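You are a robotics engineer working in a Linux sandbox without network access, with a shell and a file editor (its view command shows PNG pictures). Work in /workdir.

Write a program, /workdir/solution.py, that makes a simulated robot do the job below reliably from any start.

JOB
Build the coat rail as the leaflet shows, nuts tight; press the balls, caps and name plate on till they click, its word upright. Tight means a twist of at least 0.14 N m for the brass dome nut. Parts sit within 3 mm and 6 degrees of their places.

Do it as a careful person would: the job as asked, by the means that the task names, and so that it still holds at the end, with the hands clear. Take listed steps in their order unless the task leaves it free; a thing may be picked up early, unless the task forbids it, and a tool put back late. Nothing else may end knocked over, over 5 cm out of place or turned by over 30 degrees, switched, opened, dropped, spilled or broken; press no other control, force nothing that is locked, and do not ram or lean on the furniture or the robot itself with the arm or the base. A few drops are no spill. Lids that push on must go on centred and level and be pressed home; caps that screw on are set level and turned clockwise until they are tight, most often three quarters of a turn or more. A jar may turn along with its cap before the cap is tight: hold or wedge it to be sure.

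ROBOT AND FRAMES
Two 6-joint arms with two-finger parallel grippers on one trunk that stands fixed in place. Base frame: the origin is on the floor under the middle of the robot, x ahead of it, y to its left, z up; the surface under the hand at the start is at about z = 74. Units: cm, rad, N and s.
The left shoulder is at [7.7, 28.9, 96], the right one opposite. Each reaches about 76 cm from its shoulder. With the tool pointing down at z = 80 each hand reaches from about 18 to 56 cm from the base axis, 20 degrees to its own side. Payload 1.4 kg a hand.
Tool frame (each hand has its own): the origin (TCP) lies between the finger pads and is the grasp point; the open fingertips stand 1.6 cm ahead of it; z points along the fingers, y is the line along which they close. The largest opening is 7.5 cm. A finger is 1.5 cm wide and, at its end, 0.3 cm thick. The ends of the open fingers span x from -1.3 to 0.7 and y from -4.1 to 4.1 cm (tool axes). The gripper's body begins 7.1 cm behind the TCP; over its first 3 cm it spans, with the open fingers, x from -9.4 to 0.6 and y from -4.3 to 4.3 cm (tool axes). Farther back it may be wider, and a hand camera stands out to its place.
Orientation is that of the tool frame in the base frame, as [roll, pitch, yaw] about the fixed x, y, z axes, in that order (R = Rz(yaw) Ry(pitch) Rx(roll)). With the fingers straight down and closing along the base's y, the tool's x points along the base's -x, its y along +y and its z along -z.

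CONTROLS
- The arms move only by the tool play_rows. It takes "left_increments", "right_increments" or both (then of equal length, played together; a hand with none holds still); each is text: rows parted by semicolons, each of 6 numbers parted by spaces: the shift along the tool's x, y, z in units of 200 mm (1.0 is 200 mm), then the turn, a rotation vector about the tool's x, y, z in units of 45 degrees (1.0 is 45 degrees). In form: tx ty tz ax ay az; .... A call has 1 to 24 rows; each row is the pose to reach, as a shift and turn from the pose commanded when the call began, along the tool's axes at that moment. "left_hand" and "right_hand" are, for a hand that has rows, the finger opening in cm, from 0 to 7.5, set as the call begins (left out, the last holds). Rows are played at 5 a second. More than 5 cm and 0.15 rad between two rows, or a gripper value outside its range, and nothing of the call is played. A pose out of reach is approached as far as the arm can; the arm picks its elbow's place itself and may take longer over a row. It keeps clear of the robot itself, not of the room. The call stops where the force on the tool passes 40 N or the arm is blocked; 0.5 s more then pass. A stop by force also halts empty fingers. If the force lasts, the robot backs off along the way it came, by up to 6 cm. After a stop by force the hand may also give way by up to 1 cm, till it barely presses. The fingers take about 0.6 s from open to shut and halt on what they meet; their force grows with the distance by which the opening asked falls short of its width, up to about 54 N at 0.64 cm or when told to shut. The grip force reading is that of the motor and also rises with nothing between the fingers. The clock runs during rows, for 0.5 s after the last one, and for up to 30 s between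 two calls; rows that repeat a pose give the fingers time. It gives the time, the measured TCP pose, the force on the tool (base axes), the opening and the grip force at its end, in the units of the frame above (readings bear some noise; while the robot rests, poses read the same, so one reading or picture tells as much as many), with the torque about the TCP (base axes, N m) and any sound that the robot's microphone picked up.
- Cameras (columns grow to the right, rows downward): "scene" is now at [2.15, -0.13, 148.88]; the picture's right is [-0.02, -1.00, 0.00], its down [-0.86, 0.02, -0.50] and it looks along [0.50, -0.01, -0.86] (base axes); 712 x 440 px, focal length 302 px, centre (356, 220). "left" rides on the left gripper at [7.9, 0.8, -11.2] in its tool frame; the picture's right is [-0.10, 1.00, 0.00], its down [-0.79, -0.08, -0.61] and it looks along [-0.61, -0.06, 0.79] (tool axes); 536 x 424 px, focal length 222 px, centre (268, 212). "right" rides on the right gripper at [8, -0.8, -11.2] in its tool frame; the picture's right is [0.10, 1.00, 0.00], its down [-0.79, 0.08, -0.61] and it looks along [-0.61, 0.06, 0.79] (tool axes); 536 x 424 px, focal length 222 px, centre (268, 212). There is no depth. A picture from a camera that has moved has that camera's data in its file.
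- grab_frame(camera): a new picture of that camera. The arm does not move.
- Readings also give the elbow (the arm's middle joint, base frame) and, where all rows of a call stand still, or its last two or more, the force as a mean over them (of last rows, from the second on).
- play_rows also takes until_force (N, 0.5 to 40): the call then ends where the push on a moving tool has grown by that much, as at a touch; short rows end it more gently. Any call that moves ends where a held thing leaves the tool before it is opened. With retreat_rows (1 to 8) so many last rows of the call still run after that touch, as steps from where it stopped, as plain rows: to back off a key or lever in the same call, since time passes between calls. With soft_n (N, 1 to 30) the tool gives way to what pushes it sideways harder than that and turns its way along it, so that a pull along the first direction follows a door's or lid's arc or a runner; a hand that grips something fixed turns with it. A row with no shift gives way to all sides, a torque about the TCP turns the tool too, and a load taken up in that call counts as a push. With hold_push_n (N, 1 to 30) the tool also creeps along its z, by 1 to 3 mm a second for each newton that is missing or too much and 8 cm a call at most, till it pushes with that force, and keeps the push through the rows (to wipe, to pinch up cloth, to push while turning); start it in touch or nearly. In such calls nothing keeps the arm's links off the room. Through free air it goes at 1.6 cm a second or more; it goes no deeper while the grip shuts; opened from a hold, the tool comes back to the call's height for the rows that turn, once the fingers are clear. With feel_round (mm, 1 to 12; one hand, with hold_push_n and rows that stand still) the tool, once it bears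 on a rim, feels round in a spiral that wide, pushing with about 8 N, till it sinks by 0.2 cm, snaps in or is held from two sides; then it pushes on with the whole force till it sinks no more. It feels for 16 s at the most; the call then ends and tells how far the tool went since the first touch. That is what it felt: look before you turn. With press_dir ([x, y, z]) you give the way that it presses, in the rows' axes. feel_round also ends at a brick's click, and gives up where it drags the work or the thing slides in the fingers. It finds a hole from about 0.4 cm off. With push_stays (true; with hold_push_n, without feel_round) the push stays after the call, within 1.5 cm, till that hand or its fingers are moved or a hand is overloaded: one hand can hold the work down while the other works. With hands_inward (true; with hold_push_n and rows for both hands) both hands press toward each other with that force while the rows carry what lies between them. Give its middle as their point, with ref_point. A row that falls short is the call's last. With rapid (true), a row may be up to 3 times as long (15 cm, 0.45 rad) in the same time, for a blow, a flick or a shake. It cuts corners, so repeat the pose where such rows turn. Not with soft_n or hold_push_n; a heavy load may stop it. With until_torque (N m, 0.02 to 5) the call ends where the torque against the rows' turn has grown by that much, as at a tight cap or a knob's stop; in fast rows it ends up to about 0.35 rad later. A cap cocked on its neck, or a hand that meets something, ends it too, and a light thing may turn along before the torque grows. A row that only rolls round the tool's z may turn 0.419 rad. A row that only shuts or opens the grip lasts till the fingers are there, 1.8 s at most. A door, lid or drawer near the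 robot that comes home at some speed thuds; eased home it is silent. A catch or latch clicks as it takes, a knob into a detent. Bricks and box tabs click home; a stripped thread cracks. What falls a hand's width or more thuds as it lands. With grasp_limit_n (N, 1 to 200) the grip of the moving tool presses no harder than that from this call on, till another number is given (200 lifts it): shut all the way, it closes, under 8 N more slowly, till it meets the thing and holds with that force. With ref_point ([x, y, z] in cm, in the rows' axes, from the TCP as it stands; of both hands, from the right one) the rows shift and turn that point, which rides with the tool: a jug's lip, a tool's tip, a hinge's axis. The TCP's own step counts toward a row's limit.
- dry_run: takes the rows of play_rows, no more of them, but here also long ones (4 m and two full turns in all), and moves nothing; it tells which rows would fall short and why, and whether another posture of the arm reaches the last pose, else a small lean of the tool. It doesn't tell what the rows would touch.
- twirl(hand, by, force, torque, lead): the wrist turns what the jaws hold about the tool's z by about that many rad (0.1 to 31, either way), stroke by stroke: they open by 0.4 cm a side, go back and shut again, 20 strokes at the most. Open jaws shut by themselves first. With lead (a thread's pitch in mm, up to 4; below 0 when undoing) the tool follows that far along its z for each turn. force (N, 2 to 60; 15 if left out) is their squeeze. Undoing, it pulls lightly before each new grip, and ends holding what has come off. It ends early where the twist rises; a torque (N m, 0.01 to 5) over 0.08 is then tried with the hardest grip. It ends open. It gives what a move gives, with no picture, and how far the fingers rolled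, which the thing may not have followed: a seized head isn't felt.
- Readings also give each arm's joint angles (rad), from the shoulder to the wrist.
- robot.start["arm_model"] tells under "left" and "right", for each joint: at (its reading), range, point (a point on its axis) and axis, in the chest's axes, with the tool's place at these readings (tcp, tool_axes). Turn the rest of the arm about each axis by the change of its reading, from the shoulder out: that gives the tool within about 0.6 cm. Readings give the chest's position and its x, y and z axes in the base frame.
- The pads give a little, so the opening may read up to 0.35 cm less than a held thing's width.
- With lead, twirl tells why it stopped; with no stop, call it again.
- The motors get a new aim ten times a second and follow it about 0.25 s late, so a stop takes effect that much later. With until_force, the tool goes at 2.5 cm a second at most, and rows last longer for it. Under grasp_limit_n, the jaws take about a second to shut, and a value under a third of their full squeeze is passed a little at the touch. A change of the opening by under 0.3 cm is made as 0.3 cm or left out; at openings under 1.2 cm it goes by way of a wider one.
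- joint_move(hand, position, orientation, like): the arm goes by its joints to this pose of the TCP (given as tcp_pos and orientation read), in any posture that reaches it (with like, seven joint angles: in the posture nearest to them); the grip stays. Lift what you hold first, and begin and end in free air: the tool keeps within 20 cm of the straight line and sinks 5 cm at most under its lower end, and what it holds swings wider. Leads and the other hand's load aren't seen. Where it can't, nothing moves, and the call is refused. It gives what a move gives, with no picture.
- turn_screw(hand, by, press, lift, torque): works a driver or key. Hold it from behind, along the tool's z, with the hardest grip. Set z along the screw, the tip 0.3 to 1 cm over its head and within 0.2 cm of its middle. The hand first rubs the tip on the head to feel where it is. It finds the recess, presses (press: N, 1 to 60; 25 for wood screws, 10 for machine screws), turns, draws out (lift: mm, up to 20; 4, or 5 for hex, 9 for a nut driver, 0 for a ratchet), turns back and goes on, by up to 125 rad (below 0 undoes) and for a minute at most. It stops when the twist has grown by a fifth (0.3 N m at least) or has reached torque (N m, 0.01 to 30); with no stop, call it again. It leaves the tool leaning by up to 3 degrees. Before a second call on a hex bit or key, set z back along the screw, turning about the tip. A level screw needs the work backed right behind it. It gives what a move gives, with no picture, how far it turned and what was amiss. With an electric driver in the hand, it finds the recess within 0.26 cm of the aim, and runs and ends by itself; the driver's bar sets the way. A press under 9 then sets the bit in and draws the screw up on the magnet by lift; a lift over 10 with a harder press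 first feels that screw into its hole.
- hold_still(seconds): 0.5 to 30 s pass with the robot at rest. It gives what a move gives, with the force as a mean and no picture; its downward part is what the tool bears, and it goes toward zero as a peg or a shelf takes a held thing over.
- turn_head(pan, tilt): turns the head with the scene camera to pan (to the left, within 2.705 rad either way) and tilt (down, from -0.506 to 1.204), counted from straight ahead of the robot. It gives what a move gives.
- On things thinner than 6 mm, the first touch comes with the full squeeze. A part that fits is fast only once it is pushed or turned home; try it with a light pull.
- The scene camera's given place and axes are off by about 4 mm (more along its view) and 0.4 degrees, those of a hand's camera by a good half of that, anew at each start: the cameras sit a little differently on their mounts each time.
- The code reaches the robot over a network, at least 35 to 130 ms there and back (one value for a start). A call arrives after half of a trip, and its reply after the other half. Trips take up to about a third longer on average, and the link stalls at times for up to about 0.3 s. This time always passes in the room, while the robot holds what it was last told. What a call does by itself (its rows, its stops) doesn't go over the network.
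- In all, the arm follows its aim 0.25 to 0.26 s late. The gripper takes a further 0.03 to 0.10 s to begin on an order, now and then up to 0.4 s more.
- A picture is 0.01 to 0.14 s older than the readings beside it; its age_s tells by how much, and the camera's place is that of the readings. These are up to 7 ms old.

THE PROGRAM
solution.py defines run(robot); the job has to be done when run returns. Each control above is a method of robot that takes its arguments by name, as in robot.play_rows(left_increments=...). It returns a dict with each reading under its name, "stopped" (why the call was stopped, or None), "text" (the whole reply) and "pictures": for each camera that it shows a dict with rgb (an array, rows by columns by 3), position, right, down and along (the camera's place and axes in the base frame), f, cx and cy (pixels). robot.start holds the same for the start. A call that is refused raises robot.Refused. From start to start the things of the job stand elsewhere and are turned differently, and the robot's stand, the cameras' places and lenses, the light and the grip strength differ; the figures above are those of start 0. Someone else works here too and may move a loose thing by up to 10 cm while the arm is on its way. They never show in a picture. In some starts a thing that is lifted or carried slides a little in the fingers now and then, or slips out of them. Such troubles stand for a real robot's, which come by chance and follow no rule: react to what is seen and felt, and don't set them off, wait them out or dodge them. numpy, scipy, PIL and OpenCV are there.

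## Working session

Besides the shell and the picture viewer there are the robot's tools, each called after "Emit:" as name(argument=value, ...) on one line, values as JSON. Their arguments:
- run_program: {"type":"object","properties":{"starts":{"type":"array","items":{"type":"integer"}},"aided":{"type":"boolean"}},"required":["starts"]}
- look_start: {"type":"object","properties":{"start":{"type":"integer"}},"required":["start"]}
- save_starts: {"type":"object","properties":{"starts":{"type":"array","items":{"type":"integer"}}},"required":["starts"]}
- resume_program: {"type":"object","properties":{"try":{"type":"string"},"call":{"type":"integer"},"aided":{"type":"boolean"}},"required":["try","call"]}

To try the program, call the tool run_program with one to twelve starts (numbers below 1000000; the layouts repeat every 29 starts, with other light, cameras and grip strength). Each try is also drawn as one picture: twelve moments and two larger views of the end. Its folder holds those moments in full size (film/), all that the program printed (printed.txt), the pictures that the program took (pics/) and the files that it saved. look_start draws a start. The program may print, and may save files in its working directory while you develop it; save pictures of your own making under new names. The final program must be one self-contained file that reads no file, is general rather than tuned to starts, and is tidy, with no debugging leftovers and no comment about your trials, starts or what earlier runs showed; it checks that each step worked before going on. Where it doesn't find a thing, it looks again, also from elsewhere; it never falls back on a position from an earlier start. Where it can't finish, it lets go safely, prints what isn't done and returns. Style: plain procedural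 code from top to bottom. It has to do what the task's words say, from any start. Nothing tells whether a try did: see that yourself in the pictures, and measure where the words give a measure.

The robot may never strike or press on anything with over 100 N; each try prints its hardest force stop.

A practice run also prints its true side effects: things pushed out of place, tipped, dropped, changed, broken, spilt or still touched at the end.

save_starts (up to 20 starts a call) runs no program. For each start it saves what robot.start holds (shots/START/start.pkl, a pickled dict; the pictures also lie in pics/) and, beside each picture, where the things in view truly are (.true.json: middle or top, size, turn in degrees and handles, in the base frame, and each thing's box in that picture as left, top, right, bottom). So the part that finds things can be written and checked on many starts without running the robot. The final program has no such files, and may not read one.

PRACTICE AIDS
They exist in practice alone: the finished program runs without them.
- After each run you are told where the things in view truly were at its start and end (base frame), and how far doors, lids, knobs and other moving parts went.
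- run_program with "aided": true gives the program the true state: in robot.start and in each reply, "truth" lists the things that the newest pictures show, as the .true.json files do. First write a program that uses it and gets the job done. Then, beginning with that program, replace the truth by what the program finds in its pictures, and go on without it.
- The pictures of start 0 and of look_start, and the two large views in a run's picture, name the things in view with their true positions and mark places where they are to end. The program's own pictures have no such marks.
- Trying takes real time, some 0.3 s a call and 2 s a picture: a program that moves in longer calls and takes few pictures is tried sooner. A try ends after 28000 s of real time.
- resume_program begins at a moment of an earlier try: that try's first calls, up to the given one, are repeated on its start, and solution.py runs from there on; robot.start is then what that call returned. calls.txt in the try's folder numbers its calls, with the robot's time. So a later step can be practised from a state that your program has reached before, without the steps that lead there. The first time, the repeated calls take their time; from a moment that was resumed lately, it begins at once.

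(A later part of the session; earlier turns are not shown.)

```bash
cd /workdir/dev; cat m91_handle.py m92_seat.py
```

```text
# ------------------------------------------------- taking and putting down

def nearest_hand(point):
    return min(SIDE, key=lambda hand: np.linalg.norm(point - arm_base(hand)))


def sweep(kind, colour):
    """Looks for a part with the hands' cameras, from the table's front edge on."""
    for spot in level_grid(W.table @ pose([-13, -4, 0]), 20, 63, 18).reshape(-1, 3):
        hand = nearest_hand(spot)
        try:
            view = look_round(hand, spot + 5 * UP, 1)[0]
        except Trouble:
            continue
        found = [part for part in find_all(view, kind, colour, 0)
                 if part.score > 0.5 and np.linalg.norm(middle_of(part) - spot) < 22]
        if found:
            return found[:1]
    return []


def look_for(kind, colour):
    """The loose parts of a kind, looked for from the head and then from nearer by."""
    W.parts = find_parts(look_from_head())
    found = [part for part in W.parts if (part.kind, part.colour) == (kind, colour)]
    if not found:
        found = sweep(kind, colour)
        W.parts += found
    if not found:
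        W.mirages = []
        raise Trouble("no loose %s is to be seen" % kind)
    return found


def measure_neighbours(views, part):
    """Measures the small parts near one, and notes those that the head has missed."""
    view = max(views, key=lambda one: unit(one.pose[:3, 3] - middle_of(part))[2])
    taken = 1 - paint(view, [lathe([(6, -1), (6, 1)])], pose(middle_of(part)))
    if material(part) not in ("red", "green", "blue"):
        taken |= paint(view, SHAPES[part.kind], part.pose, 2)
    known = [one for one in without(W.parts, part) if np.linalg.norm(middle_of(one) - middle_of(part)) < 8]
    for one in known:
        if one.kind in ROUND:
            t, quality = locate(views, one)
            one.pose = t if np.median(quality) > 0.2 else one.pose
        taken |= paint(view, SHAPES[one.kind], one.pose, 2) * (material(one) not in ("red", "green", "blue"))
    for kind in ("nut", "ball"):
        for one in find_all(view, kind, None, taken)[:2]:
            one.pose, quality = locate(views, one)
            note("   neighbour", kind, middle_of(one), one.score, quality)
            if np.sort(quality)[1] > 0.3 and all(np.linalg.norm(middle_of(one) - middle_of(old)) > 1.3 for old in W.parts):
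                W.parts.append(one)


def examine(part, hand):
    """Measures a part and its near neighbours with a hand's camera."""
    D.tag = "examine"
    views = look_round(hand, middle_of(part), 3)
    t, quality = locate(views, part)
    note("examine", hand, material(part), middle_of(part), "->", apply(t, MIDDLE[part.kind]), "tilt %.0f yaw %.0f" % (np.degrees(np.arccos(min(t[2, 2], 1))), np.degrees(yaw_of(t))), quality); truth(t, part.kind)
    if np.median(quality) < (0.5 if part.kind == "name" else 0.15):
        W.mirages.append(part)
        raise Trouble("a %s is not where it was seen" % part.kind)
    part.pose, part.hand = t, hand
    measure_neighbours(views, part)


def as_seen(view, models, t):
    """A known pose as one more picture shows it: the first joint's backlash shifts it sideways."""
    across = rot(2, view.q[0])
    t, quality = fit([view], models, t, [0.04, 0.15, 0.04, 1e-4, 1e-4, 0.003], (5, 3, 2.5), across, 0)
    return t, quality[0]


def holds():
    """Whether the part that was taken is still between the fingers."""
    return W.held is not None and gap(W.held.hand) > W.held.gap - 0.3


def look_at_held():
    """Takes a picture and measures how the held part sits in the fingers."""
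    part = W.held
    view = prepare(grab(part.hand))
    across = rot(2, yaw_of(view.tool @ pose(axes=rot(2, np.pi / 2))) + np.pi / 2)
    spread = [0.06, 0.04, 0.2, 0.01, 0.015 if part.kind in ROUND else 0.04, 1e-4 if part.kind in ROUND else 0.015]
    t, quality = fit([view], outline(part), view.tool @ part.taken, spread, (7, 4, 2.5), across, 0)
    note("   held", across.T @ (t - view.tool @ part.taken)[:3, 3], across.T @ turn_of(t[:3, :3] @ (view.tool @ part.taken)[:3, :3].T), quality, gap(part.hand))
    if not holds() or (quality[0] < 0.12 and part.kind not in ROUND):
        raise Trouble("the %s has slipped" % part.kind)
    part.in_hand = inverse(view.tool) @ t
    view.free &= 1 - paint(view, SHAPES[part.kind], t, 3)
    return view


def lift(hand, by, opening=None):
    """Moves a hand straight up, as far as it reaches."""
    path = line(aimed(hand), shifted(aimed(hand), by * UP), 0.9)
    path = path[np.cumprod(joint_room(motors_for(hand, path)) > 0) > 0]
    return len(path) > 0 and play(hand, path, opening, free=False)


def let_go(hand):
    """Opens the fingers and lifts them off the held part, which stays where it is."""
    part, W.held = W.held, None
    part.pose = tool(hand) @ part.in_hand
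    opening = opening_for(tool(hand), part.grip.width[0], obstacles())
    W.parts.append(part)
    play(hand, [tool(hand)], free=False)
    play(hand, [aimed(hand)], opening, free=False)
    lift(hand, 3)


def grasp(part, way):
    """Closes the fingers on a part."""
    hand, grip, width = way.hand, way.grip.pose[0], way.grip.width[0]
    travel(hand, shifted(way.pose @ grip, 2.3 * UP), way.opening)
    D.tag = "over"
    t, quality = as_seen(prepare(grab(hand)), outline(part), way.pose)
    note("   over", (t - way.pose)[:3, 3], quality)
    if quality < 0.1:
        raise Trouble("a %s has moved" % part.kind)
    target = t @ grip
    before = force(hand)
    if not play(hand, line(aimed(hand), shifted(target, 0.3 * UP), 0.7)) or force(hand)[2] > max(before[2], 0) + 9:
        raise Trouble("the fingers met something")
    play(hand, [target])
    settle(hand, target, 0.1, PAD, 3)
    note("   down", apply(tool(hand), PAD) - apply(target, PAD), force(hand) - before)
    play(hand, [aimed(hand)] * 2, 0, free=False)
    note("   shut", gap(hand), width)
    if not -0.6 < gap(hand) - width < 0.3:
        play(hand, [aimed(hand)], max(way.opening, gap(hand) + 0.5), free=False)
        raise Trouble("the fingers missed a %s" % part.kind)
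    # The fingers draw the part to the middle between them.
    held = inverse(t) @ tool(hand)
    part.taken = part.in_hand = inverse(held @ pose([0, (inverse(held) @ grip)[1, 3], 0]))
    part.hand, part.gap, part.grip = hand, gap(hand), way.grip
    W.held, W.parts = part, without(W.parts, part)


def take_up():
    """Lifts the held part and looks how it hangs."""
    lift(W.held.hand, 3)
    D.tag = "lifted"
    look_at_held()
    W.held.grip.pose = inverse(W.held.in_hand)


def height_over(place):
    return (tool(W.held.hand) @ W.held.in_hand)[2, 3] - place[2, 3]


def lower(place, least, push):
    """Lowers the held part step by step till it meets this force, or is sent to that height over a place."""
    hand = W.held.hand
    start, free = aimed(hand), [force(hand)[2]]
    for down in np.arange(0.2, height_over(place) - least + 0.1, 0.2):
        play(hand, [shifted(start, -down * UP)], free=False)
        note("   lower", down, (tool(hand) @ W.held.in_hand - place)[:3, 3], force(hand))
        if force(hand)[2] > min(np.median(free), 1) + push:
            break
        free.append(force(hand)[2])
    return height_over(place)


def put_down(places, onward):
    """Puts the held part on the table in the best of these poses."""
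    part, hand = W.held, W.held.hand
    tools, cost, drop = put_effort(hand, places, part.grip, obstacles())
    best = np.argmin(cost[:, 0] + onward)
    if not np.isfinite(cost[best, 0] + onward[best]):
        raise Trouble("there is no room to put a %s down" % part.kind)
    target = tools[best, 0]
    note("   put", places[best, :3, 3], "tilt %.0f" % np.degrees(np.arccos(min(places[best, 2, 2], 1))), cost[best, 0], onward[best], drop[best, 0])
    travel(hand, shifted(target, 2 * UP))
    before = force(hand)
    play(hand, line(aimed(hand), shifted(target, 0.4 * UP), 0.7))
    lower(target @ part.in_hand, -0.4, 4)
    note("   landed", (tool(hand) - target)[:3, 3], force(hand) - before)
    if not holds():
        raise Trouble("the %s has slipped" % part.kind)
    let_go(hand)
    part.pose = places[best]


def approach(part, seat):
    """A plan for taking a part, made after the hand that is to take it has measured it."""
    way = plan(part, seat, SIDE)
    if way is not None and way.hand != part.hand:
        examine(part, way.hand)
        way = plan(part, seat, [way.hand])
    if way is None:
        raise Trouble("a %s cannot be gripped" % part.kind)
    note("plan", way.hand, "direct" if way.places is None else "staged", way.cost, way.opening, desc(way.pose @ way.grip.pose[0]), way.grip.width)
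    return way


def make_ready(part, seat):
    """Frees a part, and puts it down and takes it anew till it can go straight to its seat.  Returns that last plan."""
    for _ in range(9):
        blockers = in_the_way(part)
        moved = blockers[W.rng.integers(len(blockers))] if blockers else part
        if blockers:
            note("ASIDE", material(moved), middle_of(moved))
            examine(moved, part.hand)
        way = approach(moved, None if blockers else seat)
        if way.places is None:
            return way
        grasp(moved, way)
        take_up()
        put_down(way.places, way.onward)
        way = plan(part, seat, SIDE)
        examine(part, way.hand if way else part.hand)
    raise Trouble("a %s cannot be turned upright" % part.kind)


# ---------------------------------------------------------------- the seats

# Where on its station each kind of part sits (x, z), how far it goes down over its stud,
# pin or clip, and the height below which it is surely over them.
SEATS = {"plate": (0.5, 0, 1.5, 0.45), "hook": (STUD_X, 0.4, 1.1, 0.27), "nut": (STUD_X, 0.83, 0.67, 0.67),
         "ball": (0, 0, 0.75, 0.4), "cap": (SCREW_X, 0, 0.5, 0.17), "name": (SCREW_X, 0, 0.4, 0.16)}


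def fitted(kind, index):
    return next((part for part in W.fitted if (part.kind, part.index) == (kind, index)), None)


def on_rail(kind, index):
    """A seat's pose in the rail's frame."""
    if kind == "ball":
        return fitted("hook", index).on_rail @ pose(HOOK_TIP)
    return pose([SEATS[kind][0], {"cap": SCREWS, "name": [0]}.get(kind, STATIONS)[index], SEATS[kind][1]])


def landmarks(y, span):
    """The bare steel and the plates, nuts and caps near a place along the rail."""
    steel = []
    for piece in STEEL:
        at, level = piece.mean(0), 0
        for part in W.fitted:
            if part.kind != "ball" and abs(part.on_rail[1, 3] - at[1]) < 1:
                level = max(level, {"plate": 0.4, "hook": 0.83}.get(part.kind, 9))
        if abs(at[1] - y) < span and piece[:, 2].max() > level + 0.2:
            steel.append(np.c_[piece[:, :2], np.maximum(piece[:, 2], level), piece[:, 2] > level])
    parts = [(material(part), [apply(on_rail(part.kind, part.index), SHAPES[part.kind][0])]) for part in W.fitted
             if part.kind in ("plate", "nut", "cap") and abs(part.on_rail[1, 3] - y) < span]
    return parts + ([("steel", steel)] if steel else [])


def look_at_rail(hand, local):
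    """Pictures of a place on the rail, freed of the first joint's backlash, and the rail's pose in them."""
    for _ in range(3):
        views = look_round(hand, apply(W.rail @ local, 0.7 * UP), 3)
        t, quality = fit(views, landmarks(local[1, 3], 13), W.rail, [0.25, 0.25, 0.15, 0.002, 0.002, 0.003], (7, 4, 3, 2.5))
        note("   rail", (inverse(W.rail) @ t)[:3, 3], yaw_of(t) - yaw_of(W.rail), quality, np.array([v.swivel for v in views]) * 1e3)
        if np.median(quality) > 0.1:
            for view in views:
                view.pose = pose(arm_base(hand), rot(2, view.swivel)) @ shifted(view.pose, -arm_base(hand))
            return views, t
    raise Trouble("the rail cannot be made out")


def find_seat(hand, kind, index):
    """Measures a seat.  Returns what marks it, the pose of that, and the seat's pose on it."""
    local = on_rail(kind, index)
    D.tag = "side"
    views, frame = look_at_rail(hand, local)
    if kind != "ball":
        return landmarks(local[1, 3], 13), frame, local
    neck = [("hook", SHAPES["hook"][1:])]
    frame = fit(views, neck, frame @ fitted("hook", index).on_rail, [0.1, 0.1, 0.1, 0.01, 0.01, 0.03], (4, 2.5), slack=5e-4)[0]
    end = [("hook", [np.c_[piece, piece[:, 2] > low]]) for piece, low in ((SHAPES["hook"][-1], 5.5), (HOOK_PIN, 6.1))]
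    tip, quality = fit(views, end, frame, [0.06, 0.06, 0.06, 1e-4, 1e-4, 1e-4], (3, 2.5), slack=5e-4)
    note("   tip", apply(inverse(W.rail), apply(frame, HOOK_TIP)), (tip - frame)[:3, 3], quality)
    return neck, frame, inverse(frame) @ pose(apply(tip, HOOK_TIP))


def hover(index, models, frame, local):
    """Brings the held part down to just over its seat by sight.  Returns the seat as the hand sees it."""
    part, hand, kind = W.held, W.held.hand, W.held.kind
    cost = seat_effort(hand, kind, shifted(W.rail @ on_rail(kind, index), 0.2 * UP), part.grip, obstacles())[0]
    if not np.isfinite(cost.min()):
        raise Trouble("the %s is not held fit for its seat" % kind)
    local = local @ TURNS[kind][cost.argmin()]
    points = {"plate": [[-1.2, 0, 0], [1.2, 0, 0]], "hook": [[-2.4, 0, 0], [0, 0, 0]]}.get(kind, [[0, 0, 0]])
    seat, least = frame @ local, SEATS[kind][2] + 0.35
    travel(hand, shifted(seat, (least + 1.5) * UP) @ inverse(part.in_hand))
    D.tag = "hover"
    for tries, rise in enumerate([1, 0.6, 0.3, 0] + [0.8, 0.5, 0.25, 0] * 2):
        play(hand, [shifted(seat, (least + rise) * UP) @ inverse(part.in_hand)])
        seen, quality = as_seen(look_at_held(), models, frame)
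        seat = seen @ local
        miss = apply(tool(hand) @ part.in_hand, points) - apply(seat, points)
        note("   hover", miss.ravel(), (seen - frame)[:3, 3], quality, desc(tool(hand)))
        if rise == 0 and np.linalg.norm(miss[:, :2], axis=1).max() < 0.08 + 0.01 * tries:
            break
    return seat


def status(what, seat):
    hand = W.held.hand
    note("   " + what, (tool(hand) @ W.held.in_hand - seat)[:3, 3], "F", force(hand), "T", np.array(W.reply[hand + "_torque"]), "gap", gap(hand))
    D.rows.append((what, D.calls, hand, W.held.kind, W.aim[hand], read_pose(hand), force(hand), W.reply[hand + "_torque"]))


def about(t, centre, angles):
    """A pose turned clockwise about an upright axis."""
    return pose(centre, rot(2, -np.asarray(angles))) @ shifted(t, -centre)


def work_down(seat):
    """Lowers the held part; where it bears too early, slides it round under a light push till it sinks on.

    Returns whether it got down over its stud, pin or clip."""
    hand, kind = W.held.hand, W.held.kind
    start, sideways = aimed(hand), unit(aimed(hand)[:3, 1] * [1, 1, 0])
    down, step, steps = 0.0, 0, 32
    wanted, bias = np.zeros(3), np.zeros(3)
    for _ in range(90):
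        off, push = (tool(hand) @ W.held.in_hand - seat)[:3, 3], force(hand)[2]
        if W.snapped or off[2] < -0.45 or (off[2] < SEATS[kind][3] and push > 4):
            return True
        if step == steps or not holds():
            break
        if step:
            # A push makes the soft arm slide outward; the bias makes up for that.
            bias = 0.9 * bias + 0.35 * (wanted - off) * [1, 1, 0]
        if push > 4:
            step, down = step + 1, down - 0.08 * (push > 7)
        else:
            down += 0.13 if step else 0.2
        out, angle = 0.5 * np.sqrt(step / steps), 0.7 * step - 0.7
        wanted = out * (np.cos(angle) * np.cross(UP, sideways) + np.sin(angle) * sideways)
        twist = 0 if kind in ROUND else 0.12 * out * np.sin(1.1 * step)
        play(hand, [shifted(about(start, seat[:3, 3], twist), wanted + bias - down * UP)], free=False)
        status("work %d %.2f" % (step, down), seat)
    play(hand, [shifted(start, bias - down * UP)], free=False)
    return False


def press_on(seat):
    """Presses a ball, a cap or the name plate home, ever harder.  Returns whether it snapped in."""
    hand = W.held.hand
    if not work_down(seat) and W.held.kind == "ball":
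        return False
    start = aimed(hand)
    for _ in range(16):
        if W.snapped or force(hand)[2] > 33 or height_over(seat) < -0.9:
            break
        if not play(hand, [shifted(aimed(hand), np.r_[force(hand)[:2] / 40, -0.25])], free=False):
            break
        status("push", seat)
    if W.snapped:
        return True
    play(hand, [start], free=False)
    let_go(hand)
    raise Trouble("a %s does not snap in" % W.parts[-1].kind)


def is_fast():
    """Whether the held part resists a light pull."""
    hand = W.held.hand
    start = tool(hand)
    play(hand, [start], free=False)
    play(hand, line(start, shifted(start, 0.9 * UP), 0.3), free=False)
    note("   pull", (tool(hand) - start)[:3, 3], force(hand))
    fast = (tool(hand)[2, 3] - start[2, 3]) + force(hand)[2] / 15 < 0.35
    if fast:
        play(hand, [start], free=False)
    return fast


def turned_from(start, hand):
    """How far a hand is turned clockwise from a pose."""
    return (1 - turn_of(tool(hand)[:3, :3] @ start[:3, :3].T)[2]) % (2 * np.pi) - 1


def screw_on(seat):
    """Starts a nut on its stud and turns it down, stroke by stroke.  Returns whether it got tight."""
    part, hand = W.held, W.held.hand
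    steps, cost = free_strokes(effort(hand, shifted(seat, 0.2 * UP) @ TURNS["nut"] @ inverse(part.in_hand), part.grip.width, obstacles()))
    first = cost.argmin()
    span, begun = np.radians(10 * steps[first]), wrap(-np.radians(10 * first))
    lower(seat, -0.1, 5)
    centre = (tool(hand) @ part.in_hand)[:3, 3]
    start, turned, stops = about(tool(hand), centre, -begun), max(span - begun, 0), 0
    play(hand, about(aimed(hand), centre, np.linspace(0, turned, int(turned / 0.13) + 2)), free=False, until_torque=0.3)
    status("started %.2f %.2f" % (span, begun), seat)
    if not is_fast():
        return False
    angles = np.linspace(0, span, int(span / 0.26) + 2)
    for _ in range(150):
        stroke = about(shifted(start, -min(turned / 63, 0.55) * UP), centre, angles)
        back = stroke[angles < turned_from(start, hand) - 0.05][::-1]
        play(hand, np.r_[[aimed(hand)], back, stroke[:1]], 3.1, free=False, rapid=True)
        if stops:
            play(hand, stroke[:1], 0, free=False)
            free = play(hand, about(stroke[0], centre, np.arange(0.06, min(span, 0.9), 0.06)), free=False, until_torque=0.2)
        else:
            free = play(hand, np.r_[stroke[[0, 0]], stroke], 0, free=False, rapid=True, until_torque=0.14)
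        status("stroke %.1f %.2f %s" % (turned, turned_from(start, hand), free), seat)
        gained = turned_from(start, hand)
        turned += gained
        if not holds():
            raise Trouble("a nut has come off")
        stops = 0 if free else stops + 1
        if stops >= (3 if turned > 30 else 8) and gained < 0.2:
            return True
    let_go(hand)
    raise Trouble("a nut does not get tight")


def check(part, index):
    """Looks whether a part sits in its place, and counts it as fitted."""
    local = on_rail(part.kind, index)
    D.tag = "check"
    for _ in range(3):
        views, frame = look_at_rail(part.hand, local)
        spin = 1e-4 if part.kind in ROUND else 0.05
        t, quality = fit(views, outline(part), frame @ local, [0.3, 0.3, 0.3, 0.03, 0.03, spin], (7, 4, 2.5), slack=5e-4)
        off = inverse(frame @ local) @ t
        note("check", part.kind, index, off[:3, 3], turn_of(off[:3, :3]), quality); truth(t, part.kind)
        if np.median(quality) > 0.12 and np.abs(off[:3, 3]).max() < 0.42 and np.abs(turn_of(off[:3, :3])).max() < 0.12:
            break
    else:
        note("CHECK FAILED")
        if part.kind in ("plate", "hook"):
            raise Trouble("the %s does not sit in its place" % part.kind)
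        off = np.eye(4)
    part.index, part.pose, part.on_rail = index, W.rail @ local @ off, local @ off
    W.parts = without(W.parts, part)
    W.fitted.append(part)
```

```bash
cd /workdir/dev; cat m93_run.py z2.py d_head.py; cat tr.sh lg.sh
```

```text
# ------------------------------------------------------------------ the job

FITTING = {"plate": work_down, "hook": work_down, "nut": screw_on, "ball": press_on, "cap": press_on, "name": press_on}
# The leaflet's steps, in their order.
STEPS = [(kind, index) for kind in FITTING for index in range({"cap": 2, "name": 1}.get(kind, 4))]


def recover():
    """Frees the hand after a mishap; what it still holds goes on the table."""
    hand = W.working
    if hand is None:
        return
    lift(hand, 3)
    if not holds():
        W.held = None
        return
    part = W.held
    spots, crowding = free_spots(part.kind, obstacles())
    rests = rot(2, np.radians(np.arange(0, 360, 15)))[:, None] @ np.array(RESTS[part.kind])
    places = resting(part.kind, rests, spots[:, None, None])
    try:
        put_down(places.reshape(-1, 4, 4), (crowding[:, None, None] - places[..., 2, 2]).ravel())
    except Trouble as trouble:
        note("TROUBLE in recover", trouble)
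        if holds():
            lower(pose(TABLE * UP), -2, 4)
            let_go(hand)
        W.held = None


def fit_part(kind, index):
    """Finds a part, fits it to its seat and checks it."""
    seat = W.rail @ on_rail(kind, index)
    found = look_for(kind, PLATES[index] if kind == "plate" else None)
    part = min(found, key=lambda one: np.linalg.norm(middle_of(one) - seat[:3, 3]) * (1 + 3 * W.whim * W.rng.random()))
    hand = nearest_hand(seat[:3, 3])
    examine(part, hand if np.linalg.norm((middle_of(part) - arm_base(hand))[:2]) < 58 else nearest_hand(middle_of(part)))
    lies_on = is_on(part, seat)
    if not (lies_on and FITTING[kind] is work_down):
        way = approach(part, seat) if lies_on else make_ready(part, seat)
        marks, W.snapped = find_seat(way.hand, kind, index), False
        grasp(part, way)
        done = lies_on and FITTING[kind](shifted(way.pose, (seat - way.pose)[2, 3] * UP))
        for _ in range(3):
            if not done:
                take_up()
                seat = hover(index, *marks)
                checkpoint("hover %s %d" % (kind, index))
                done = FITTING[kind](seat)
        if not done:
            raise Trouble("a %s does not go on" % kind)
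        let_go(part.hand)
    check(part, index)


def do_step(kind, index):
    """Tries a step, each time in a somewhat different way, till it has worked."""
    for attempt in range(TRIES):
        W.whim = min(0.4 * attempt, 2)
        try:
            return fit_part(kind, index)
        except (Trouble, W.robot.Refused) as trouble:
            note("TROUBLE", trouble)
            last = trouble
            recover()
    raise Trouble(last)


TRIES = 6

def main(robot):
    begin(robot)
    calibrate()
    checkpoint("calibrated")
    failed = []
    for kind, index in STEPS:
        if kind in ("hook", "nut", "ball") and not fitted({"hook": "plate", "nut": "hook", "ball": "nut"}[kind], index):
            continue
        try:
            do_step(kind, index)
        except Trouble as e:
            note("GAVE UP", kind, index, e); failed.append((kind, index))
        checkpoint("done %s %d" % (kind, index))
    park()
    print("failed", failed)

def run(robot):
    harness(robot, main)


import pickle, time, os, sys, traceback
np.set_printoptions(precision=3, suppress=True, linewidth=200)
D = SimpleNamespace(calls=0, log=None, views=[], rows=[], t0=time.time())


def note(*a):
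    if D.log is None:
        D.log = open("log.txt", "a") if "/runs/" in os.getcwd() else sys.stdout
    clock = W.reply["clock"] if hasattr(W, "reply") else 0
    print("[%d %.0f]" % (D.calls, clock), *[("%.3f" % x if isinstance(x, float) else x) for x in a], file=D.log, flush=True)


class _Proxy:
    def __init__(self, robot):
        self._r, self.start, self.Refused = robot, robot.start, robot.Refused

    def __getattr__(self, name):
        f = getattr(self._r, name)

        def call(**k):
            r = f(**k)
            D.calls += 1
            ex = [l for l in r["text"].split("\n") if not l.startswith(("clock", "left_", "right_", "chest", "head pan", "left joints allow", "right joints allow", "taken", "hardest press", "stops so far"))]
            if ex and name != "grab_frame":
                note("   >>", name, {a: b for a, b in k.items() if "increments" not in a}, ex)
            if r.get("truth"):
                D.truth = r["truth"]
            return r
        return call


_grab = grab


def grab(camera):
    v = _grab(camera)
    v.n = len(D.views)
    v.tag = getattr(D, "tag", "")
    v.truth = getattr(D, "truth", None)
    D.views.append({k: x for k, x in vars(v).items() if k != "rgb"})
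    v.errors = D.views[-1]["errors"] = dict(W.errors)
    return v


def desc(t):
    return 'yaw %.0f pitch %.0f' % (np.degrees(np.arctan2(-t[0, 1], t[1, 1])), np.degrees(np.arctan2(-t[2, 0], -t[2, 2])))


def truth(t, kind):
    c = apply(t, MIDDLE[kind])
    T = [a for a in getattr(D, "truth", None) or [] if dict(plate="back", name="name").get(kind, kind) in a["name"]]
    if T:
        a = min(T, key=lambda a: np.linalg.norm(a["centre"] - c))
        note("      truth", a["centre"], "err", (c - a["centre"]).round(2), "yaw", a["yaw"], "tilt", a["tilt"])


def checkpoint(name):
    os.makedirs("ck", exist_ok=True)
    state = {k: x for k, x in vars(W).items() if k not in ("robot", "reply")}
    state["reply"] = {k: x for k, x in W.reply.items() if k != "pictures"}
    pickle.dump(state, open("ck/%d.pkl" % D.calls, "wb"))
    if name.startswith("done"):
        pickle.dump(D.views, open("views.pkl", "wb"))
    note("CHECKPOINT", name, "call", D.calls, "cpu %.0f real %.0f" % (time.process_time(), time.time() - D.t0))


def restore(robot, run, call):
    near = max(c for c in (int(f[:-4]) for f in os.listdir("/workdir/runs/%s/ck" % run)) if c <= call)
    W.rng, W.whim, W.mirages, W.snapped = np.random.default_rng(0), 0.0, [], False
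    vars(W).update(pickle.load(open("/workdir/runs/%s/ck/%d.pkl" % (run, near), "rb")))
    W.robot = robot
    if "left_tcp_pos" in robot.start:
        was, W.reply = W.reply, robot.start
        for hand in SIDE:
            if near != call or np.abs(np.subtract(was[hand + "_tcp_pos"], W.reply[hand + "_tcp_pos"])).max() > 0.4:
                W.aim[hand] = read_pose(hand)
    D.calls = call


def harness(robot, main):
    try:
        main(_Proxy(robot))
    except Exception:
        note(traceback.format_exc())
        print("CRASH", traceback.format_exc()[-300:])
    finally:
        pickle.dump(D.views, open("views.pkl", "wb"))
        pickle.dump(D.rows, open("rows.pkl", "wb"))
        note("END cpu %.0f real %.0f" % (time.process_time(), time.time() - D.t0))


def load_views(run, which=None):
    import glob
    meta = pickle.load(open("/workdir/runs/%s/views.pkl" % run, "rb"))
    files = [f for f in sorted(glob.glob("/workdir/runs/%s/pics/*.png" % run), key=lambda f: int(os.path.basename(f).split("_")[0])) if not os.path.basename(f).startswith("000")]
    files = files[len(files) - len(meta):]
    out = []
    for i, (m, f) in enumerate(zip(meta, files)):
        if which is None or i in which:
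            v = SimpleNamespace(**m)
            v.rgb, v.file = cv2.imread(f)[:, :, ::-1].copy(), f
            out.append(v)
    return out


def load_state(run, call=None):
    W.rng, W.whim, W.mirages, W.snapped = np.random.default_rng(0), 0.0, [], False
    calls = sorted(int(f[:-4]) for f in os.listdir("/workdir/runs/%s/ck" % run))
    vars(W).update(pickle.load(open("/workdir/runs/%s/ck/%d.pkl" % (run, calls[0] if call is None else calls[call] if call < 0 else call), "rb")))
#!/bin/bash
# tr.sh RUNPREFIX : troubles per start
for d in /workdir/runs/$1_start*; do echo "== $(basename $d) $(grep END $d/log.txt | sed 's/END//') hovers $(grep -c 'CHECKPOINT hover' $d/log.txt) snaps $(grep -c 'heard: snap' $d/log.txt)"
grep -E "TROUBLE|GAVE UP|CHECK FAILED|ASIDE|Traceback|heard: [^s]|left the tool" $d/log.txt | sed -E 's/^\[([0-9]+) [0-9]+\]/\1/; s/ +>> play_rows.*left the tool.*/ LEFT/; s/ +>> .*(heard: [a-z ]*).*/ \1/; s/TROUBLE //; s/  +/ /g' | cut -c1-70 | tr '\n' ';'; echo; done
#!/bin/bash
# lg.sh RUN from to : compact log excerpt (calls)
awk -v a=$2 -v b=$3 '{c=substr($1,2)+0} c>=a&&c<=b' /workdir/runs/$1/log.txt | sed -E 's/ T \[[^]]*\]//; s/([0-9]\.[0-9]{2})[0-9]/\1/g; s/  +/ /g; s/\[ /[/g; s/ \]/]/g; s/^\[([0-9]+) [0-9]+\]/\1/; s/ cpu.*//' | awk -v n=${4:-4} '/ work /{k++; if(k%n!=1&&n>1) next} !/ work /{k=0} {print}' | cut -c1-150
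```

```bash
cd /workdir/dev; ./tr.sh 029; for s in 21 24 25 26 27 0; do echo $s $(ls ../runs/029_start$s/pics/*.png | wc -l) $(tail -1 ../runs/029_start$s/log.txt); done; df -h /workdir | tail -1
```

```text
== 029_start0 [3209 4330]  cpu 180 real 7688 hovers 29 snaps 7
884 a nut cannot be turned upright;1303 a nut cannot be turned upright;2162 a ball does not go on;2423 LEFT;2423 the arm was stopped on its way;2451 LEFT;2451 the arm was stopped on its way;2546 a cap does not snap in;2743 a cap does not snap in;2896 a cap does not snap in;3035 a cap does not snap in;
== 029_start20 [2064 2699]  cpu 132 real 4631 hovers 20 snaps 3
447 a plate does not go on;1133 a nut cannot be gripped;1142 a nut cannot be gripped;1151 a nut cannot be gripped;1161 a nut cannot be gripped;1170 a nut cannot be gripped;1179 a nut cannot be gripped;1180 GAVE UP nut 2 a nut cannot be gripped;1188 a nut cannot be gripped;1197 a nut cannot be gripped;1206 a nut cannot be gripped;1215 a nut cannot be gripped;1224 a nut cannot be gripped;1233 a nut cannot be gripped;1234 GAVE UP nut 3 a nut cannot be gripped;1332 a ball does not snap in;1341 a ball is not where it was seen;1588 a ball does not snap in;1598 a ball cannot be gripped;1609 a ball cannot be gripped;1619 a ball cannot be gripped;1620 GAVE UP ball 0 a ball cannot be gripped;1631 a ball cannot be gripped;1643 a ball cannot be gripped;1768 there is no room to put a cap down;1769 in recover there is no room to put a cap down;1946 a cap does not snap in;2004 a name cannot be gripped;2015 a name cannot be gripped;2027 a name cannot be gripped;2038 a name cannot be gripped;2049 a name cannot be gripped;2061 a name cannot be gripped;2062 GAVE UP name 0 a name cannot be gripped;
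== 029_start21 [1577 2305]  cpu 115 real 3927 hovers 19 snaps 7
1135 a ball has moved;
== 029_start22 [1813 2708]  cpu 150 real 4493 hovers 20 snaps 6
1160 a ball does not snap in;1170 a ball is not where it was seen;1182 a ball has moved;1193 a ball has moved;1287 heard: thud;1332 a ball has moved;1341 a ball is not where it was seen;1459 a ball is not where it was seen;1472 ASIDE name [ 37.187 -39.956 74.5 ];1498 a ball is not where it was seen;1514 the fingers missed a ball;1523 a ball is not where it was seen;1532 a ball is not where it was seen;1590 no loose ball is to be seen;1591 GAVE UP ball 3 no loose ball is to be seen;1720 a name is not where it was seen;
== 029_start23 [1401 2257]  cpu 174 real 3407 hovers 16 snaps 6
438 LEFT;443 the hook has slipped;452 a hook cannot be gripped;461 a hook cannot be gripped;470 a hook cannot be gripped;479 a hook cannot be gripped;488 a hook cannot be gripped;489 GAVE UP hook 3 a hook cannot be gripped;774 a nut cannot be turned upright;783 a nut is not where it was seen;808 LEFT;809 the nut has slipped;818 a nut is not where it was seen;1159 LEFT;1159 the arm was stopped on its way;
== 029_start24 [1577 2448]  cpu 118 real 4247 hovers 21 snaps 7
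80 ASIDE nut [24.838 22.622 76.749];115 ASIDE ball [30.536 22.627 77.103];729 a nut cannot be gripped;828 a nut cannot be gripped;963 LEFT;963 the arm was stopped on its way;
== 029_start25 [2034 2811]  cpu 110 real 5022 hovers 24 snaps 7
75 ASIDE nut [39.465 27.733 76.764];652 a nut is not where it was seen;801 LEFT;801 the arm was stopped on its way;1678 a name does not snap in;1752 a name does not snap in;1832 a name does not snap in;1908 a name does not snap in;1948 a name does not snap in;
== 029_start26 [1572 2334]  cpu 102 real 4098 hovers 23 snaps 7
1248 a ball does not go on;
== 029_start27 [2361 3155]  cpu 133 real 5793 hovers 28 snaps 7
307 a plate does not go on;1433 a ball does not snap in;1442 a ball is not where it was seen;1599 a ball does not snap in;1851 a ball does not go on;
== 029_start28 [1496 2367]  cpu 188 real 3552 hovers 18 snaps 6
559 there is no room to put a hook down;560 in recover there is no room to put a hook down;597 a hook cannot be gripped;676 a hook cannot be gripped;753 a hook cannot be gripped;762 a hook cannot be gripped;771 a hook cannot be gripped;780 a hook cannot be gripped;789 a hook cannot be gripped;798 a hook cannot be gripped;799 GAVE UP hook 3 a hook cannot be gripped;
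21 446 [1577 2305] END cpu 115 real 3927
24 425 [1577 2448] END cpu 118 real 4247
25 498 [2034 2811] END cpu 110 real 5022
26 403 [1572 2334] END cpu 102 real 4098
27 541 [2361 3155] END cpu 133 real 5793
0 704 [3209 4330] END cpu 180 real 7688
/dev/vda        252G  5.4G   76G   7% /
```

```bash
cd /workdir/runs; grep "CHECKPOINT \(done\|calib\)" 029_start0/log.txt | sed -E 's/CHECKPOINT//; s/call [0-9]+//' | tr '\n' ';'; echo; echo; grep "CHECKPOINT \(done\|calib\)" 029_start21/log.txt | sed -E 's/CHECKPOINT//; s/call [0-9]+//' | tr '\n' ';'
```

```text
[71 104]  calibrated  cpu 22 real 133;[129 183]  done plate 0  cpu 28 real 242;[179 247]  done plate 1  cpu 34 real 331;[319 373]  done plate 2  cpu 41 real 547;[381 450]  done plate 3  cpu 47 real 645;[463 562]  done hook 0  cpu 54 real 772;[543 666]  done hook 1  cpu 61 real 903;[593 742]  done hook 2  cpu 68 real 991;[665 846]  done hook 3  cpu 75 real 1106;[987 1386]  done nut 0  cpu 93 real 1900;[1092 1604]  done nut 1  cpu 98 real 2382;[1561 2361]  done nut 2  cpu 124 real 3621;[1742 2681]  done nut 3  cpu 127 real 4485;[1837 2816]  done ball 0  cpu 134 real 4653;[1899 2889]  done ball 1  cpu 137 real 4751;[1974 2966]  done ball 2  cpu 139 real 4904;[2377 3323]  done ball 3  cpu 146 real 5981;[2650 3693]  done cap 0  cpu 160 real 6483;[3113 4224]  done cap 1  cpu 178 real 7469;[3208 4325]  done name 0  cpu 180 real 7684;

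[67 95]  calibrated  cpu 21 real 145;[117 172]  done plate 0  cpu 27 real 236;[166 238]  done plate 1  cpu 33 real 321;[216 302]  done plate 2  cpu 40 real 404;[274 370]  done plate 3  cpu 46 real 491;[344 463]  done hook 0  cpu 52 real 586;[423 560]  done hook 1  cpu 57 real 700;[497 653]  done hook 2  cpu 62 real 811;[575 753]  done hook 3  cpu 67 real 934;[683 950]  done nut 0  cpu 70 real 1382;[769 1122]  done nut 1  cpu 73 real 1797;[937 1428]  done nut 2  cpu 84 real 2357;[1054 1648]  done nut 3  cpu 87 real 2865;[1118 1726]  done ball 0  cpu 90 real 3003;[1196 1824]  done ball 1  cpu 95 real 3137;[1296 1958]  done ball 2  cpu 102 real 3343;[1376 2039]  done ball 3  cpu 105 real 3515;[1447 2138]  done cap 0  cpu 109 real 3662;[1502 2199]  done cap 1  cpu 111 real 3774;[1576 2300]  done name 0  cpu 115 real 3923;
```

```bash
cd /workdir/dev; ./lg.sh 029_start0 690 890 | cut -c1-140 | grep -v "lower\|neighbour" | head -90
```

```text
694 examine left nut [32. -12. 74.85] -> [31.89 -11.92 74.90] tilt 177 yaw 133 [0.55 0.61 0.60]
694 truth [31.7, -12.1, 74.8] err [0.2 0.17 0.11] yaw 124.00 tilt 180
702 examine right nut [31.89 -11.92 74.90] -> [31.73 -11.86 75.29] tilt 0 yaw -0 [0.12 0.52 0.26]
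702 truth [31.7, -12.1, 74.8] err [0.03 0.23 0.49] yaw 124.00 tilt 180
702 plan right staged 4.34 3.64 yaw -20 pitch 10 [2.14]
704 over [0.02 -0.01 -0.00] 0.54
706 down [-0.01 0.02 0.06] [0.6 -1. -0.3]
707 shut 2.07 2.14
709 held [-0.06 -0.01 -0.06] [-0. 0. -0.] [0.47] 2.07
709 put [32. -12. 74.] tilt 0 0.00 4.33 0.00
712 landed [0.07 -0.01 0.34] [0.6 0.1 7.3]
723 examine left nut [32. -12. 74.85] -> [32.14 -12.10 75.39] tilt 0 yaw 0 [0.57 0.61 0.48]
723 truth [32.0, -12.3, 74.8] err [0.15 0.2 0.59] yaw 143.00 tilt 180
723 plan left staged 4.34 3.64 yaw -150 pitch 10 [2.14]
725 over [-0.11 -0.06 0.01] 0.58
728 down [0.03 -0.01 -0.02] [-0.6 -0.5 -0.5]
729 shut 2.07 2.14
731 held [-0.02 0. -0.04] [0. -0. 0.] [0.59] 2.07
731 put [32. -12. 74.] tilt 0 0.00 4.33 0.00
734 landed [-0.03 -0.04 0.47] [1.6 -4.1 7.5]
743 examine left nut [32. -12. 74.85] -> [31.84 -12.12 75.46] tilt 0 yaw 0 [0.58 0.52 0.54]
743 truth [31.7, -12.2, 74.8] err [0.14 0.08 0.66] yaw -67.00 tilt 180
743 plan left staged 4.34 3.64 yaw -140 pitch 10 [2.14]
745 over [-0.08 -0.04 0.00] 0.58
747 down [0.00 -0.07 0.00] [-1. 1.7 -0.9]
748 shut 2.03 2.14
750 held [-0.00 -0.00 -0.13] [0. -0. 0.] [0.59] 2.03
750 put [32. -12. 74.] tilt 0 0.00 4.33 0.00
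754 landed [-0.12 -0.05 0.45] [1.3 -3.4 7.5]
763 examine left nut [32. -12. 74.85] -> [31.76 -12.06 75.41] tilt 0 yaw -0 [0.53 0.48 0.52]
763 truth [31.7, -12.2, 74.8] err [0.07 0.13 0.62] yaw 74.00 tilt 180
763 plan left staged 4.34 3.64 yaw -150 pitch 10 [2.14]
765 over [-0.01 -0.02 0.00] 0.59
767 down [-0.01 -0.01 -0.03] [-2.6 3.5 -0.4]
768 shut 2.07 2.14
770 held [-0.05 -0.00 0.03] [-0. 0. 0.] [0.57] 2.07
770 put [32. -12. 74.] tilt 0 0.00 4.33 0.00
773 landed [-0.12 0.01 0.53] [3.4 -3.3 5.4]
782 examine left nut [32. -12. 74.85] -> [31.90 -11.99 75.39] tilt 0 yaw -0 [0.53 0.53 0.55]
782 truth [31.7, -12.2, 74.9] err [0.2 0.21 0.5] yaw -137.00 tilt 180
782 plan left staged 4.34 3.64 yaw 20 pitch 10 [2.14]
785 over [0.08 0.03 0.00] 0.58
788 down [-0.01 0.01 0.01] [-0.4 -0.3 0.]
789 shut 2.07 2.14
791 held [-0.05 0.00 -0.00] [0. -0. 0.] [0.55] 2.07
791 put [32. -12. 74.] tilt 0 0.00 4.33 0.00
794 landed [0.05 0.02 0.47] [0.1 1.2 5.1]
803 examine left nut [32. -12. 74.85] -> [32.17 -11.92 75.36] tilt 0 yaw 0 [0.51 0.51 0.49]
803 truth [32.0, -12.1, 74.8] err [0.17 0.18 0.56] yaw -156.00 tilt 180
803 plan left staged 4.34 3.64 yaw -90 pitch 10 [2.14]
805 over [0.10 0.01 0.01] 0.57
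807 down [-0. -0.02 -0.02] [-1.9 1.9 -0.1]
808 shut 2.07 2.14
810 held [-0.02 0.00 -0.02] [0. -0. 0.] [0.54] 2.07
810 put [32. -12. 74.] tilt 0 0.00 4.33 0.00
814 landed [-0.01 -0.11 0.38] [-0.1 1.5 6.1]
823 examine left nut [32. -12. 74.85] -> [32.05 -12.22 74.87] tilt 179 yaw 113 [0.56 0.60 0.49]
823 truth [31.9, -12.4, 74.8] err [0.16 0.18 0.07] yaw -66.00 tilt 180
831 examine right nut [32.05 -12.22 74.87] -> [31.88 -12.18 75.50] tilt 0 yaw -0 [0.42 0.23 0.28]
831 truth [31.9, -12.4, 74.8] err [-0.01 0.21 0.7] yaw -66.00 tilt 180
831 plan right staged 4.34 3.64 yaw 90 pitch 10 [2.14]
833 over [0.06 -0.14 -0.02] 0.25
836 down [0.02 0.05 -0.08] [-0.3 -0.2 0.]
837 shut 2.07 2.14
839 held [-0.02 -0.00 -0.00] [0. 0.00 -0.] [0.32] 2.07
839 put [32. -12. 74.] tilt 0 0.00 4.33 0.00
842 landed [0.12 0.05 0.55] [0.2 0.6 9.8]
853 examine left nut [32. -12. 74.85] -> [32.33 -11.78 74.97] tilt 177 yaw 107 [0.55 0.52 0.6]
853 truth [32.2, -12.1, 74.8] err [0.14 0.31 0.18] yaw -156.00 tilt 180
861 examine right nut [32.33 -11.78 74.97] -> [32.34 -11.82 75.19] tilt 0 yaw -0 [0.52 0.5 0.12]
861 truth [32.2, -12.1, 74.8] err [0.15 0.28 0.39] yaw -156.00 tilt 180
861 plan right staged 4.34 3.64 yaw 20 pitch 10 [2.14]
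863 over [-0.00 -0.02 -0.02] 0.52
865 down [0.03 0.07 -0.05] [-0.1 -1.2 -0.3]
866 shut 2.07 2.14
868 held [-0.02 -0.01 -0.10] [-0. -0. 0.] [0.53] 2.07
868 put [32. -12. 74.] tilt 0 0.00 4.33 0.00
873 landed [-0.06 -0.13 0.15] [-1.7 0.7 9.8]
884 examine left nut [32. -12. 74.85] -> [31.82 -12.13 75.37] tilt 0 yaw 0 [0.59 0.48 0.23]
884 truth [31.7, -12.3, 74.8] err [0.13 0.16 0.57] yaw -176.00 tilt 180
884 TROUBLE a nut cannot be turned upright
```

```bash
cd /workdir/dev; cat t14.py; cat dv.py | head -70; python3 ../truths.py 2>/dev/null | head -5; cat ../truths.py
```

```text
from dv import *
import glob
SEAT={"plate":(0.5,0),"hook":(STUD_X,.4),"nut":(STUD_X,.83),"ball":(STUD_X+HOOK_TIP[0],6.4),"cap":(0,0),"name":(0,0)}
def desc(t): 
    return 'y%.0f p%.0f'%(np.degrees(np.arctan2(-t[0,1],t[1,1])),np.degrees(np.arctan2(-t[2,0],-t[2,2])))
for s in sys.argv[1].split(','):
    run=sorted(glob.glob('/workdir/runs/023_start%s'%s))[-1].split('/')[-1]; load_state(run); W.rng=np.random.default_rng(0); W.whim=0
    T=things(int(s)); out=[]; t0=time.time()
    for p in W.parts:
        if p.kind in ('nut','ball'):
            c=apply(p.pose,MIDDLE[p.kind]); a=min([a for a in T if p.kind in a['name']],key=lambda a:np.linalg.norm(a['centre']-c))
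            if np.linalg.norm(a['centre']-c)<2:
                p.pose=tilted(p.kind,np.array(a['centre']),rot(2,np.radians(a['yaw']))@rot(1,np.radians(a['tilt']))@UP)
    for kind in ("plate","hook","nut","ball","cap","name"):
        for k,y in enumerate(SCREWS if kind=='cap' else [0] if kind=='name' else STATIONS):
            seat=W.rail@pose([SEAT[kind][0],y,SEAT[kind][1]])
            cands=sorted([p for p in W.parts if p.kind==kind and (kind!='plate' or p.colour==PLATES[k])],key=lambda p:np.linalg.norm((p.pose-seat)[:3,3]))
            txt=''
            for p in cands:
                ok=False
                for n in range(6):
                    w=plan(p,seat,SIDE)
                    if w is None: txt+=' FAIL(%.0f,%.0f T%.0f Y%.0f)'%(*p.pose[:2,3],np.degrees(np.arccos(min(p.pose[2,2],1))),np.degrees(yaw_of(p.pose))); break
                    txt+=w.hand[0].upper()+('c' if w.grip.width[0]==1.2 else '')
                    if w.places is None: ok=True; txt+='%d'%np.round(np.degrees(np.arctan2(-w.grip.pose[0,2,0],-w.grip.pose[0,2,2])))+'(%.1f)'%w.cost; break
                    tools,c,_=put_effort(w.hand,w.places,w.grip,obstacles(p)); c=c[:,0]+w.onward
                    if not np.isfinite(c.min()): txt+=' NOPUT'; break
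                    P=w.places[c.argmin()]; ax=P[:3,2]*[1,1,abs(P[2,2])>.5] if kind in ROUND else None
                    if kind in ROUND and abs(P[2,2])>.5: ax=ax*UP+1e-9
                    p.pose=resting(kind,tilted(kind,np.zeros(3),ax)[:3,:3],apply(P,MIDDLE[kind])*[1,1,0]+TABLE*UP) if kind in ROUND else P
                if ok: break
            out.append(txt)
            if cands:
                W.parts=[q for q in W.parts if q is not p]; p.pose=seat; W.fitted.append(p)
        out.append('|')
    print(s,'rail %.0f,%.0f'%tuple(W.rail[:2,3]),' '.join(out),'%.0fs'%(time.time()-t0),flush=True)
from lib import *
def rect(v,T,ax,ay,rx,ry,sc=30,gam=.6,off=(0,0,0),grid=1):
    """picture redrawn on a plane of frame T; ax -> columns, ay -> rows (vectors in T)"""
    a,b=np.meshgrid(np.arange(rx[0],rx[1],1/sc),np.arange(ry[0],ry[1],1/sc))
    P=apply(T,(a[...,None]*np.array(ax,float)+b[...,None]*np.array(ay,float)+off).reshape(-1,3)).reshape(a.shape+(3,))
    im=(255*(sample(v.rgb,project(v,P),cv2.INTER_CUBIC)/255.)**gam).astype('u1').copy()
    o=im.copy()
    if grid:
      for x in np.arange(np.ceil(rx[0]),rx[1],grid):
        c=int(round((x-rx[0])*sc)); cv2.line(o,(c,0),(c,im.shape[0]),(255,0,0) if x==0 else (0,255,255),1)
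        cv2.putText(im,'%g'%x,(c+1,10),0,.33,(255,0,0),1)
      for y in np.arange(np.ceil(ry[0]),ry[1],grid):
        c=int(round((y-ry[0])*sc)); cv2.line(o,(0,c),(im.shape[1],c),(255,0,0) if y==0 else (0,255,255),1)
        cv2.putText(im,'%g'%y,(1,c-1),0,.33,(255,0,0),1)
    return cv2.addWeighted(im,.75,o,.25,0)
def save(name,ims,cols):
    H=max(i.shape[0] for i in ims); Wd=max(i.shape[1] for i in ims); rows=(len(ims)+cols-1)//cols
    M=np.zeros((rows*H,cols*Wd,3),'u1')
    for k,i in enumerate(ims): M[k//cols*H:k//cols*H+i.shape[0],k%cols*Wd:k%cols*Wd+i.shape[1]]=i if i.ndim==3 else i[...,None]
    cv2.imwrite('/workdir/v/%s.png'%name,M[:,:,::-1])
def sview(pic):
    v=SimpleNamespace(camera='scene',rgb=pic['rgb'],f=pic['f'],centre=np.array([pic['cx'],pic['cy']])-.5)
    v.given=v.pose=pose(pic['position'],Rotation.from_matrix(np.c_[pic['right'],pic['down'],pic['along']]).as_matrix()); return v
from importlib.machinery import SourceFileLoader
things=SourceFileLoader('t','/workdir/truths.py').load_module().things
def old_views(run):
    out=[]
    for e in pickle.load(open('/workdir/runs/%s/log.pkl'%run,'rb')):
        v=sview(e['pic']); v.camera=e['cam']; v.tag=e.get('tag')
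        if v.camera!='scene':
            W.reply=e['read']; v.q=motors(v.camera); v.gap=gap(v.camera); v.tool=true_pose(v.camera,v.q); v.pose=v.tool@mount(v.camera)
        out.append(v)
    return out
def crop(v,c,half=2.2,n=200,gam=.8,grid=0):
    d=unit(np.array(c)-v.pose[:3,3]); r=unit(np.cross(d,UP)); dn=np.cross(d,r)
    return rect(v,pose(c,np.c_[r,dn,d]),[1,0,0],[0,1,0],(-half,half),(-half,half),sc=n/2/half,gam=gam,grid=grid)
COL=dict(plate=(255,255,255),hook=(255,0,255),nut=(255,0,0),ball=(0,0,255),cap=(0,255,0),name=(255,128,0))
def draw(v,parts,sc=3,box=None,fix=True):
    im=cv2.resize(v.rgb,None,fx=sc,fy=sc,interpolation=cv2.INTER_CUBIC); allp=[]
    L=[(SHAPES[p.kind],p.pose,COL[p.kind],'%.2f'%getattr(p,'score',0)) for p in parts]
    if fix: L+=[([slab(*JIG,-2.4,-1.8)],W.rail,(0,255,255),''),([slab(*RACK,-.6,0)],W.rack,(0,255,255),''),([slab(*BOARD,-.9,0)],W.board,(0,255,255),''),([SHEET],W.leaflet,(0,255,255),'')]
    for sh,t,c,txt in L:
        px=contour(v,sh,t,1)[1]
        for p in px: cv2.circle(im,tuple(np.round((p+.5)*sc-.5).astype(int)),0,c,1)
        if len(px):
            cv2.putText(im,txt,tuple((px.max(0)*sc).astype(int)),0,.35,c,1); allp.append(px)
    allp=np.concatenate(allp); lo=np.maximum(allp.min(0)-12,0)*sc; hi=(allp.max(0)+12)*sc
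    return im[int(lo[1]):int(hi[1]),int(lo[0]):int(hi[0])]
def load21(s):
    run='021_start%s'%s; load_state(run,999); V=load_views(run)
    for v in V:
        if v.camera=='scene': v.pose=head_pose(v,W.head_error)
        else: v.tool=true_pose(v.camera,v.q); v.pose=v.tool@mount(v.camera)
    return V
def views_between(run,a,b):
    V=load_views(run); return [v for v in V if a<int(os.path.basename(v.file).split('_')[0])<=b]
def over_img(v,models,t,sc=2,box=(0,20,536,300)):
    im=cv2.resize((255*(v.rgb/255.)**.75).astype('u1'),None,fx=sc,fy=sc,interpolation=cv2.INTER_CUBIC)
    for m,sh in models:
        for p in contour(v,sh,t,1.5)[1]: cv2.circle(im,tuple(np.round((p+.5)*sc-.5).astype(int)),0,(0,255,255),1)
    return im[int(box[1]*sc):int(box[3]*sc),int(box[0]*sc):int(box[2]*sc)]
def ex_views(o):
    V=load_views(o['run'],o['ids']); load_state(o['run'])
    cks=sorted(int(f[:-4]) for f in os.listdir('/workdir/runs/%s/ck'%o['run'])); load_state(o['run'],max([c for c in cks if c<=o['call']] or cks[:1]))
    return [prepare(v) for v in V]
def ex_part(o):
    kind='plate' if o['mat'] in PLATES else o['mat']
    return SimpleNamespace(kind=kind,colour=o['mat'] if kind=='plate' else None,pose=pose(o['prior']-MIDDLE[kind]))
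== 0
   e nut (36,4,75.1 T20) (38,-24,74.9) (64,-8,74.9) (40,10,75.6 T147)
   plate (41,13,75.7 y-90)
    hook (49,45,77.3 y95) (66,22,77.3 y-37) (48,52,77.3 y115) (38,47,77.3 y-8)
    ball (55,-30,75.9) (41,-38,75.0) (46,8,75.1 T90) (67,-16,75.0)
import json
def things(s):
    out=[]
    for c in ['scene','left','right']:
        for t in json.load(open(f'/workdir/shots/{s}/pics/000_{c}.true.json'))['things']:
            if not any(o['name']==t['name'] and o['centre']==t['centre'] for o in out): out.append(t)
    return out
if __name__=='__main__':
    names=set()
    for s in list(range(32))+[58]:
        T=things(s)
        print('==',s)
        for n in sorted(set(t['name'] for t in T)):
            names.add(n)
            if 'plate' in n and 'back' in n and 'red' not in n: continue
            print('  ',n[-5:],' '.join(f"({t['centre'][0]:.0f},{t['centre'][1]:.0f},{t['centre'][2]:.1f}"+(f" y{t['yaw']:.0f}" if 'hook' in n or 'plate' in n else '')+(f" T{t['tilt']}" if t['tilt'] else '')+")" for t in T if t['name']==n))
    print(names)
```

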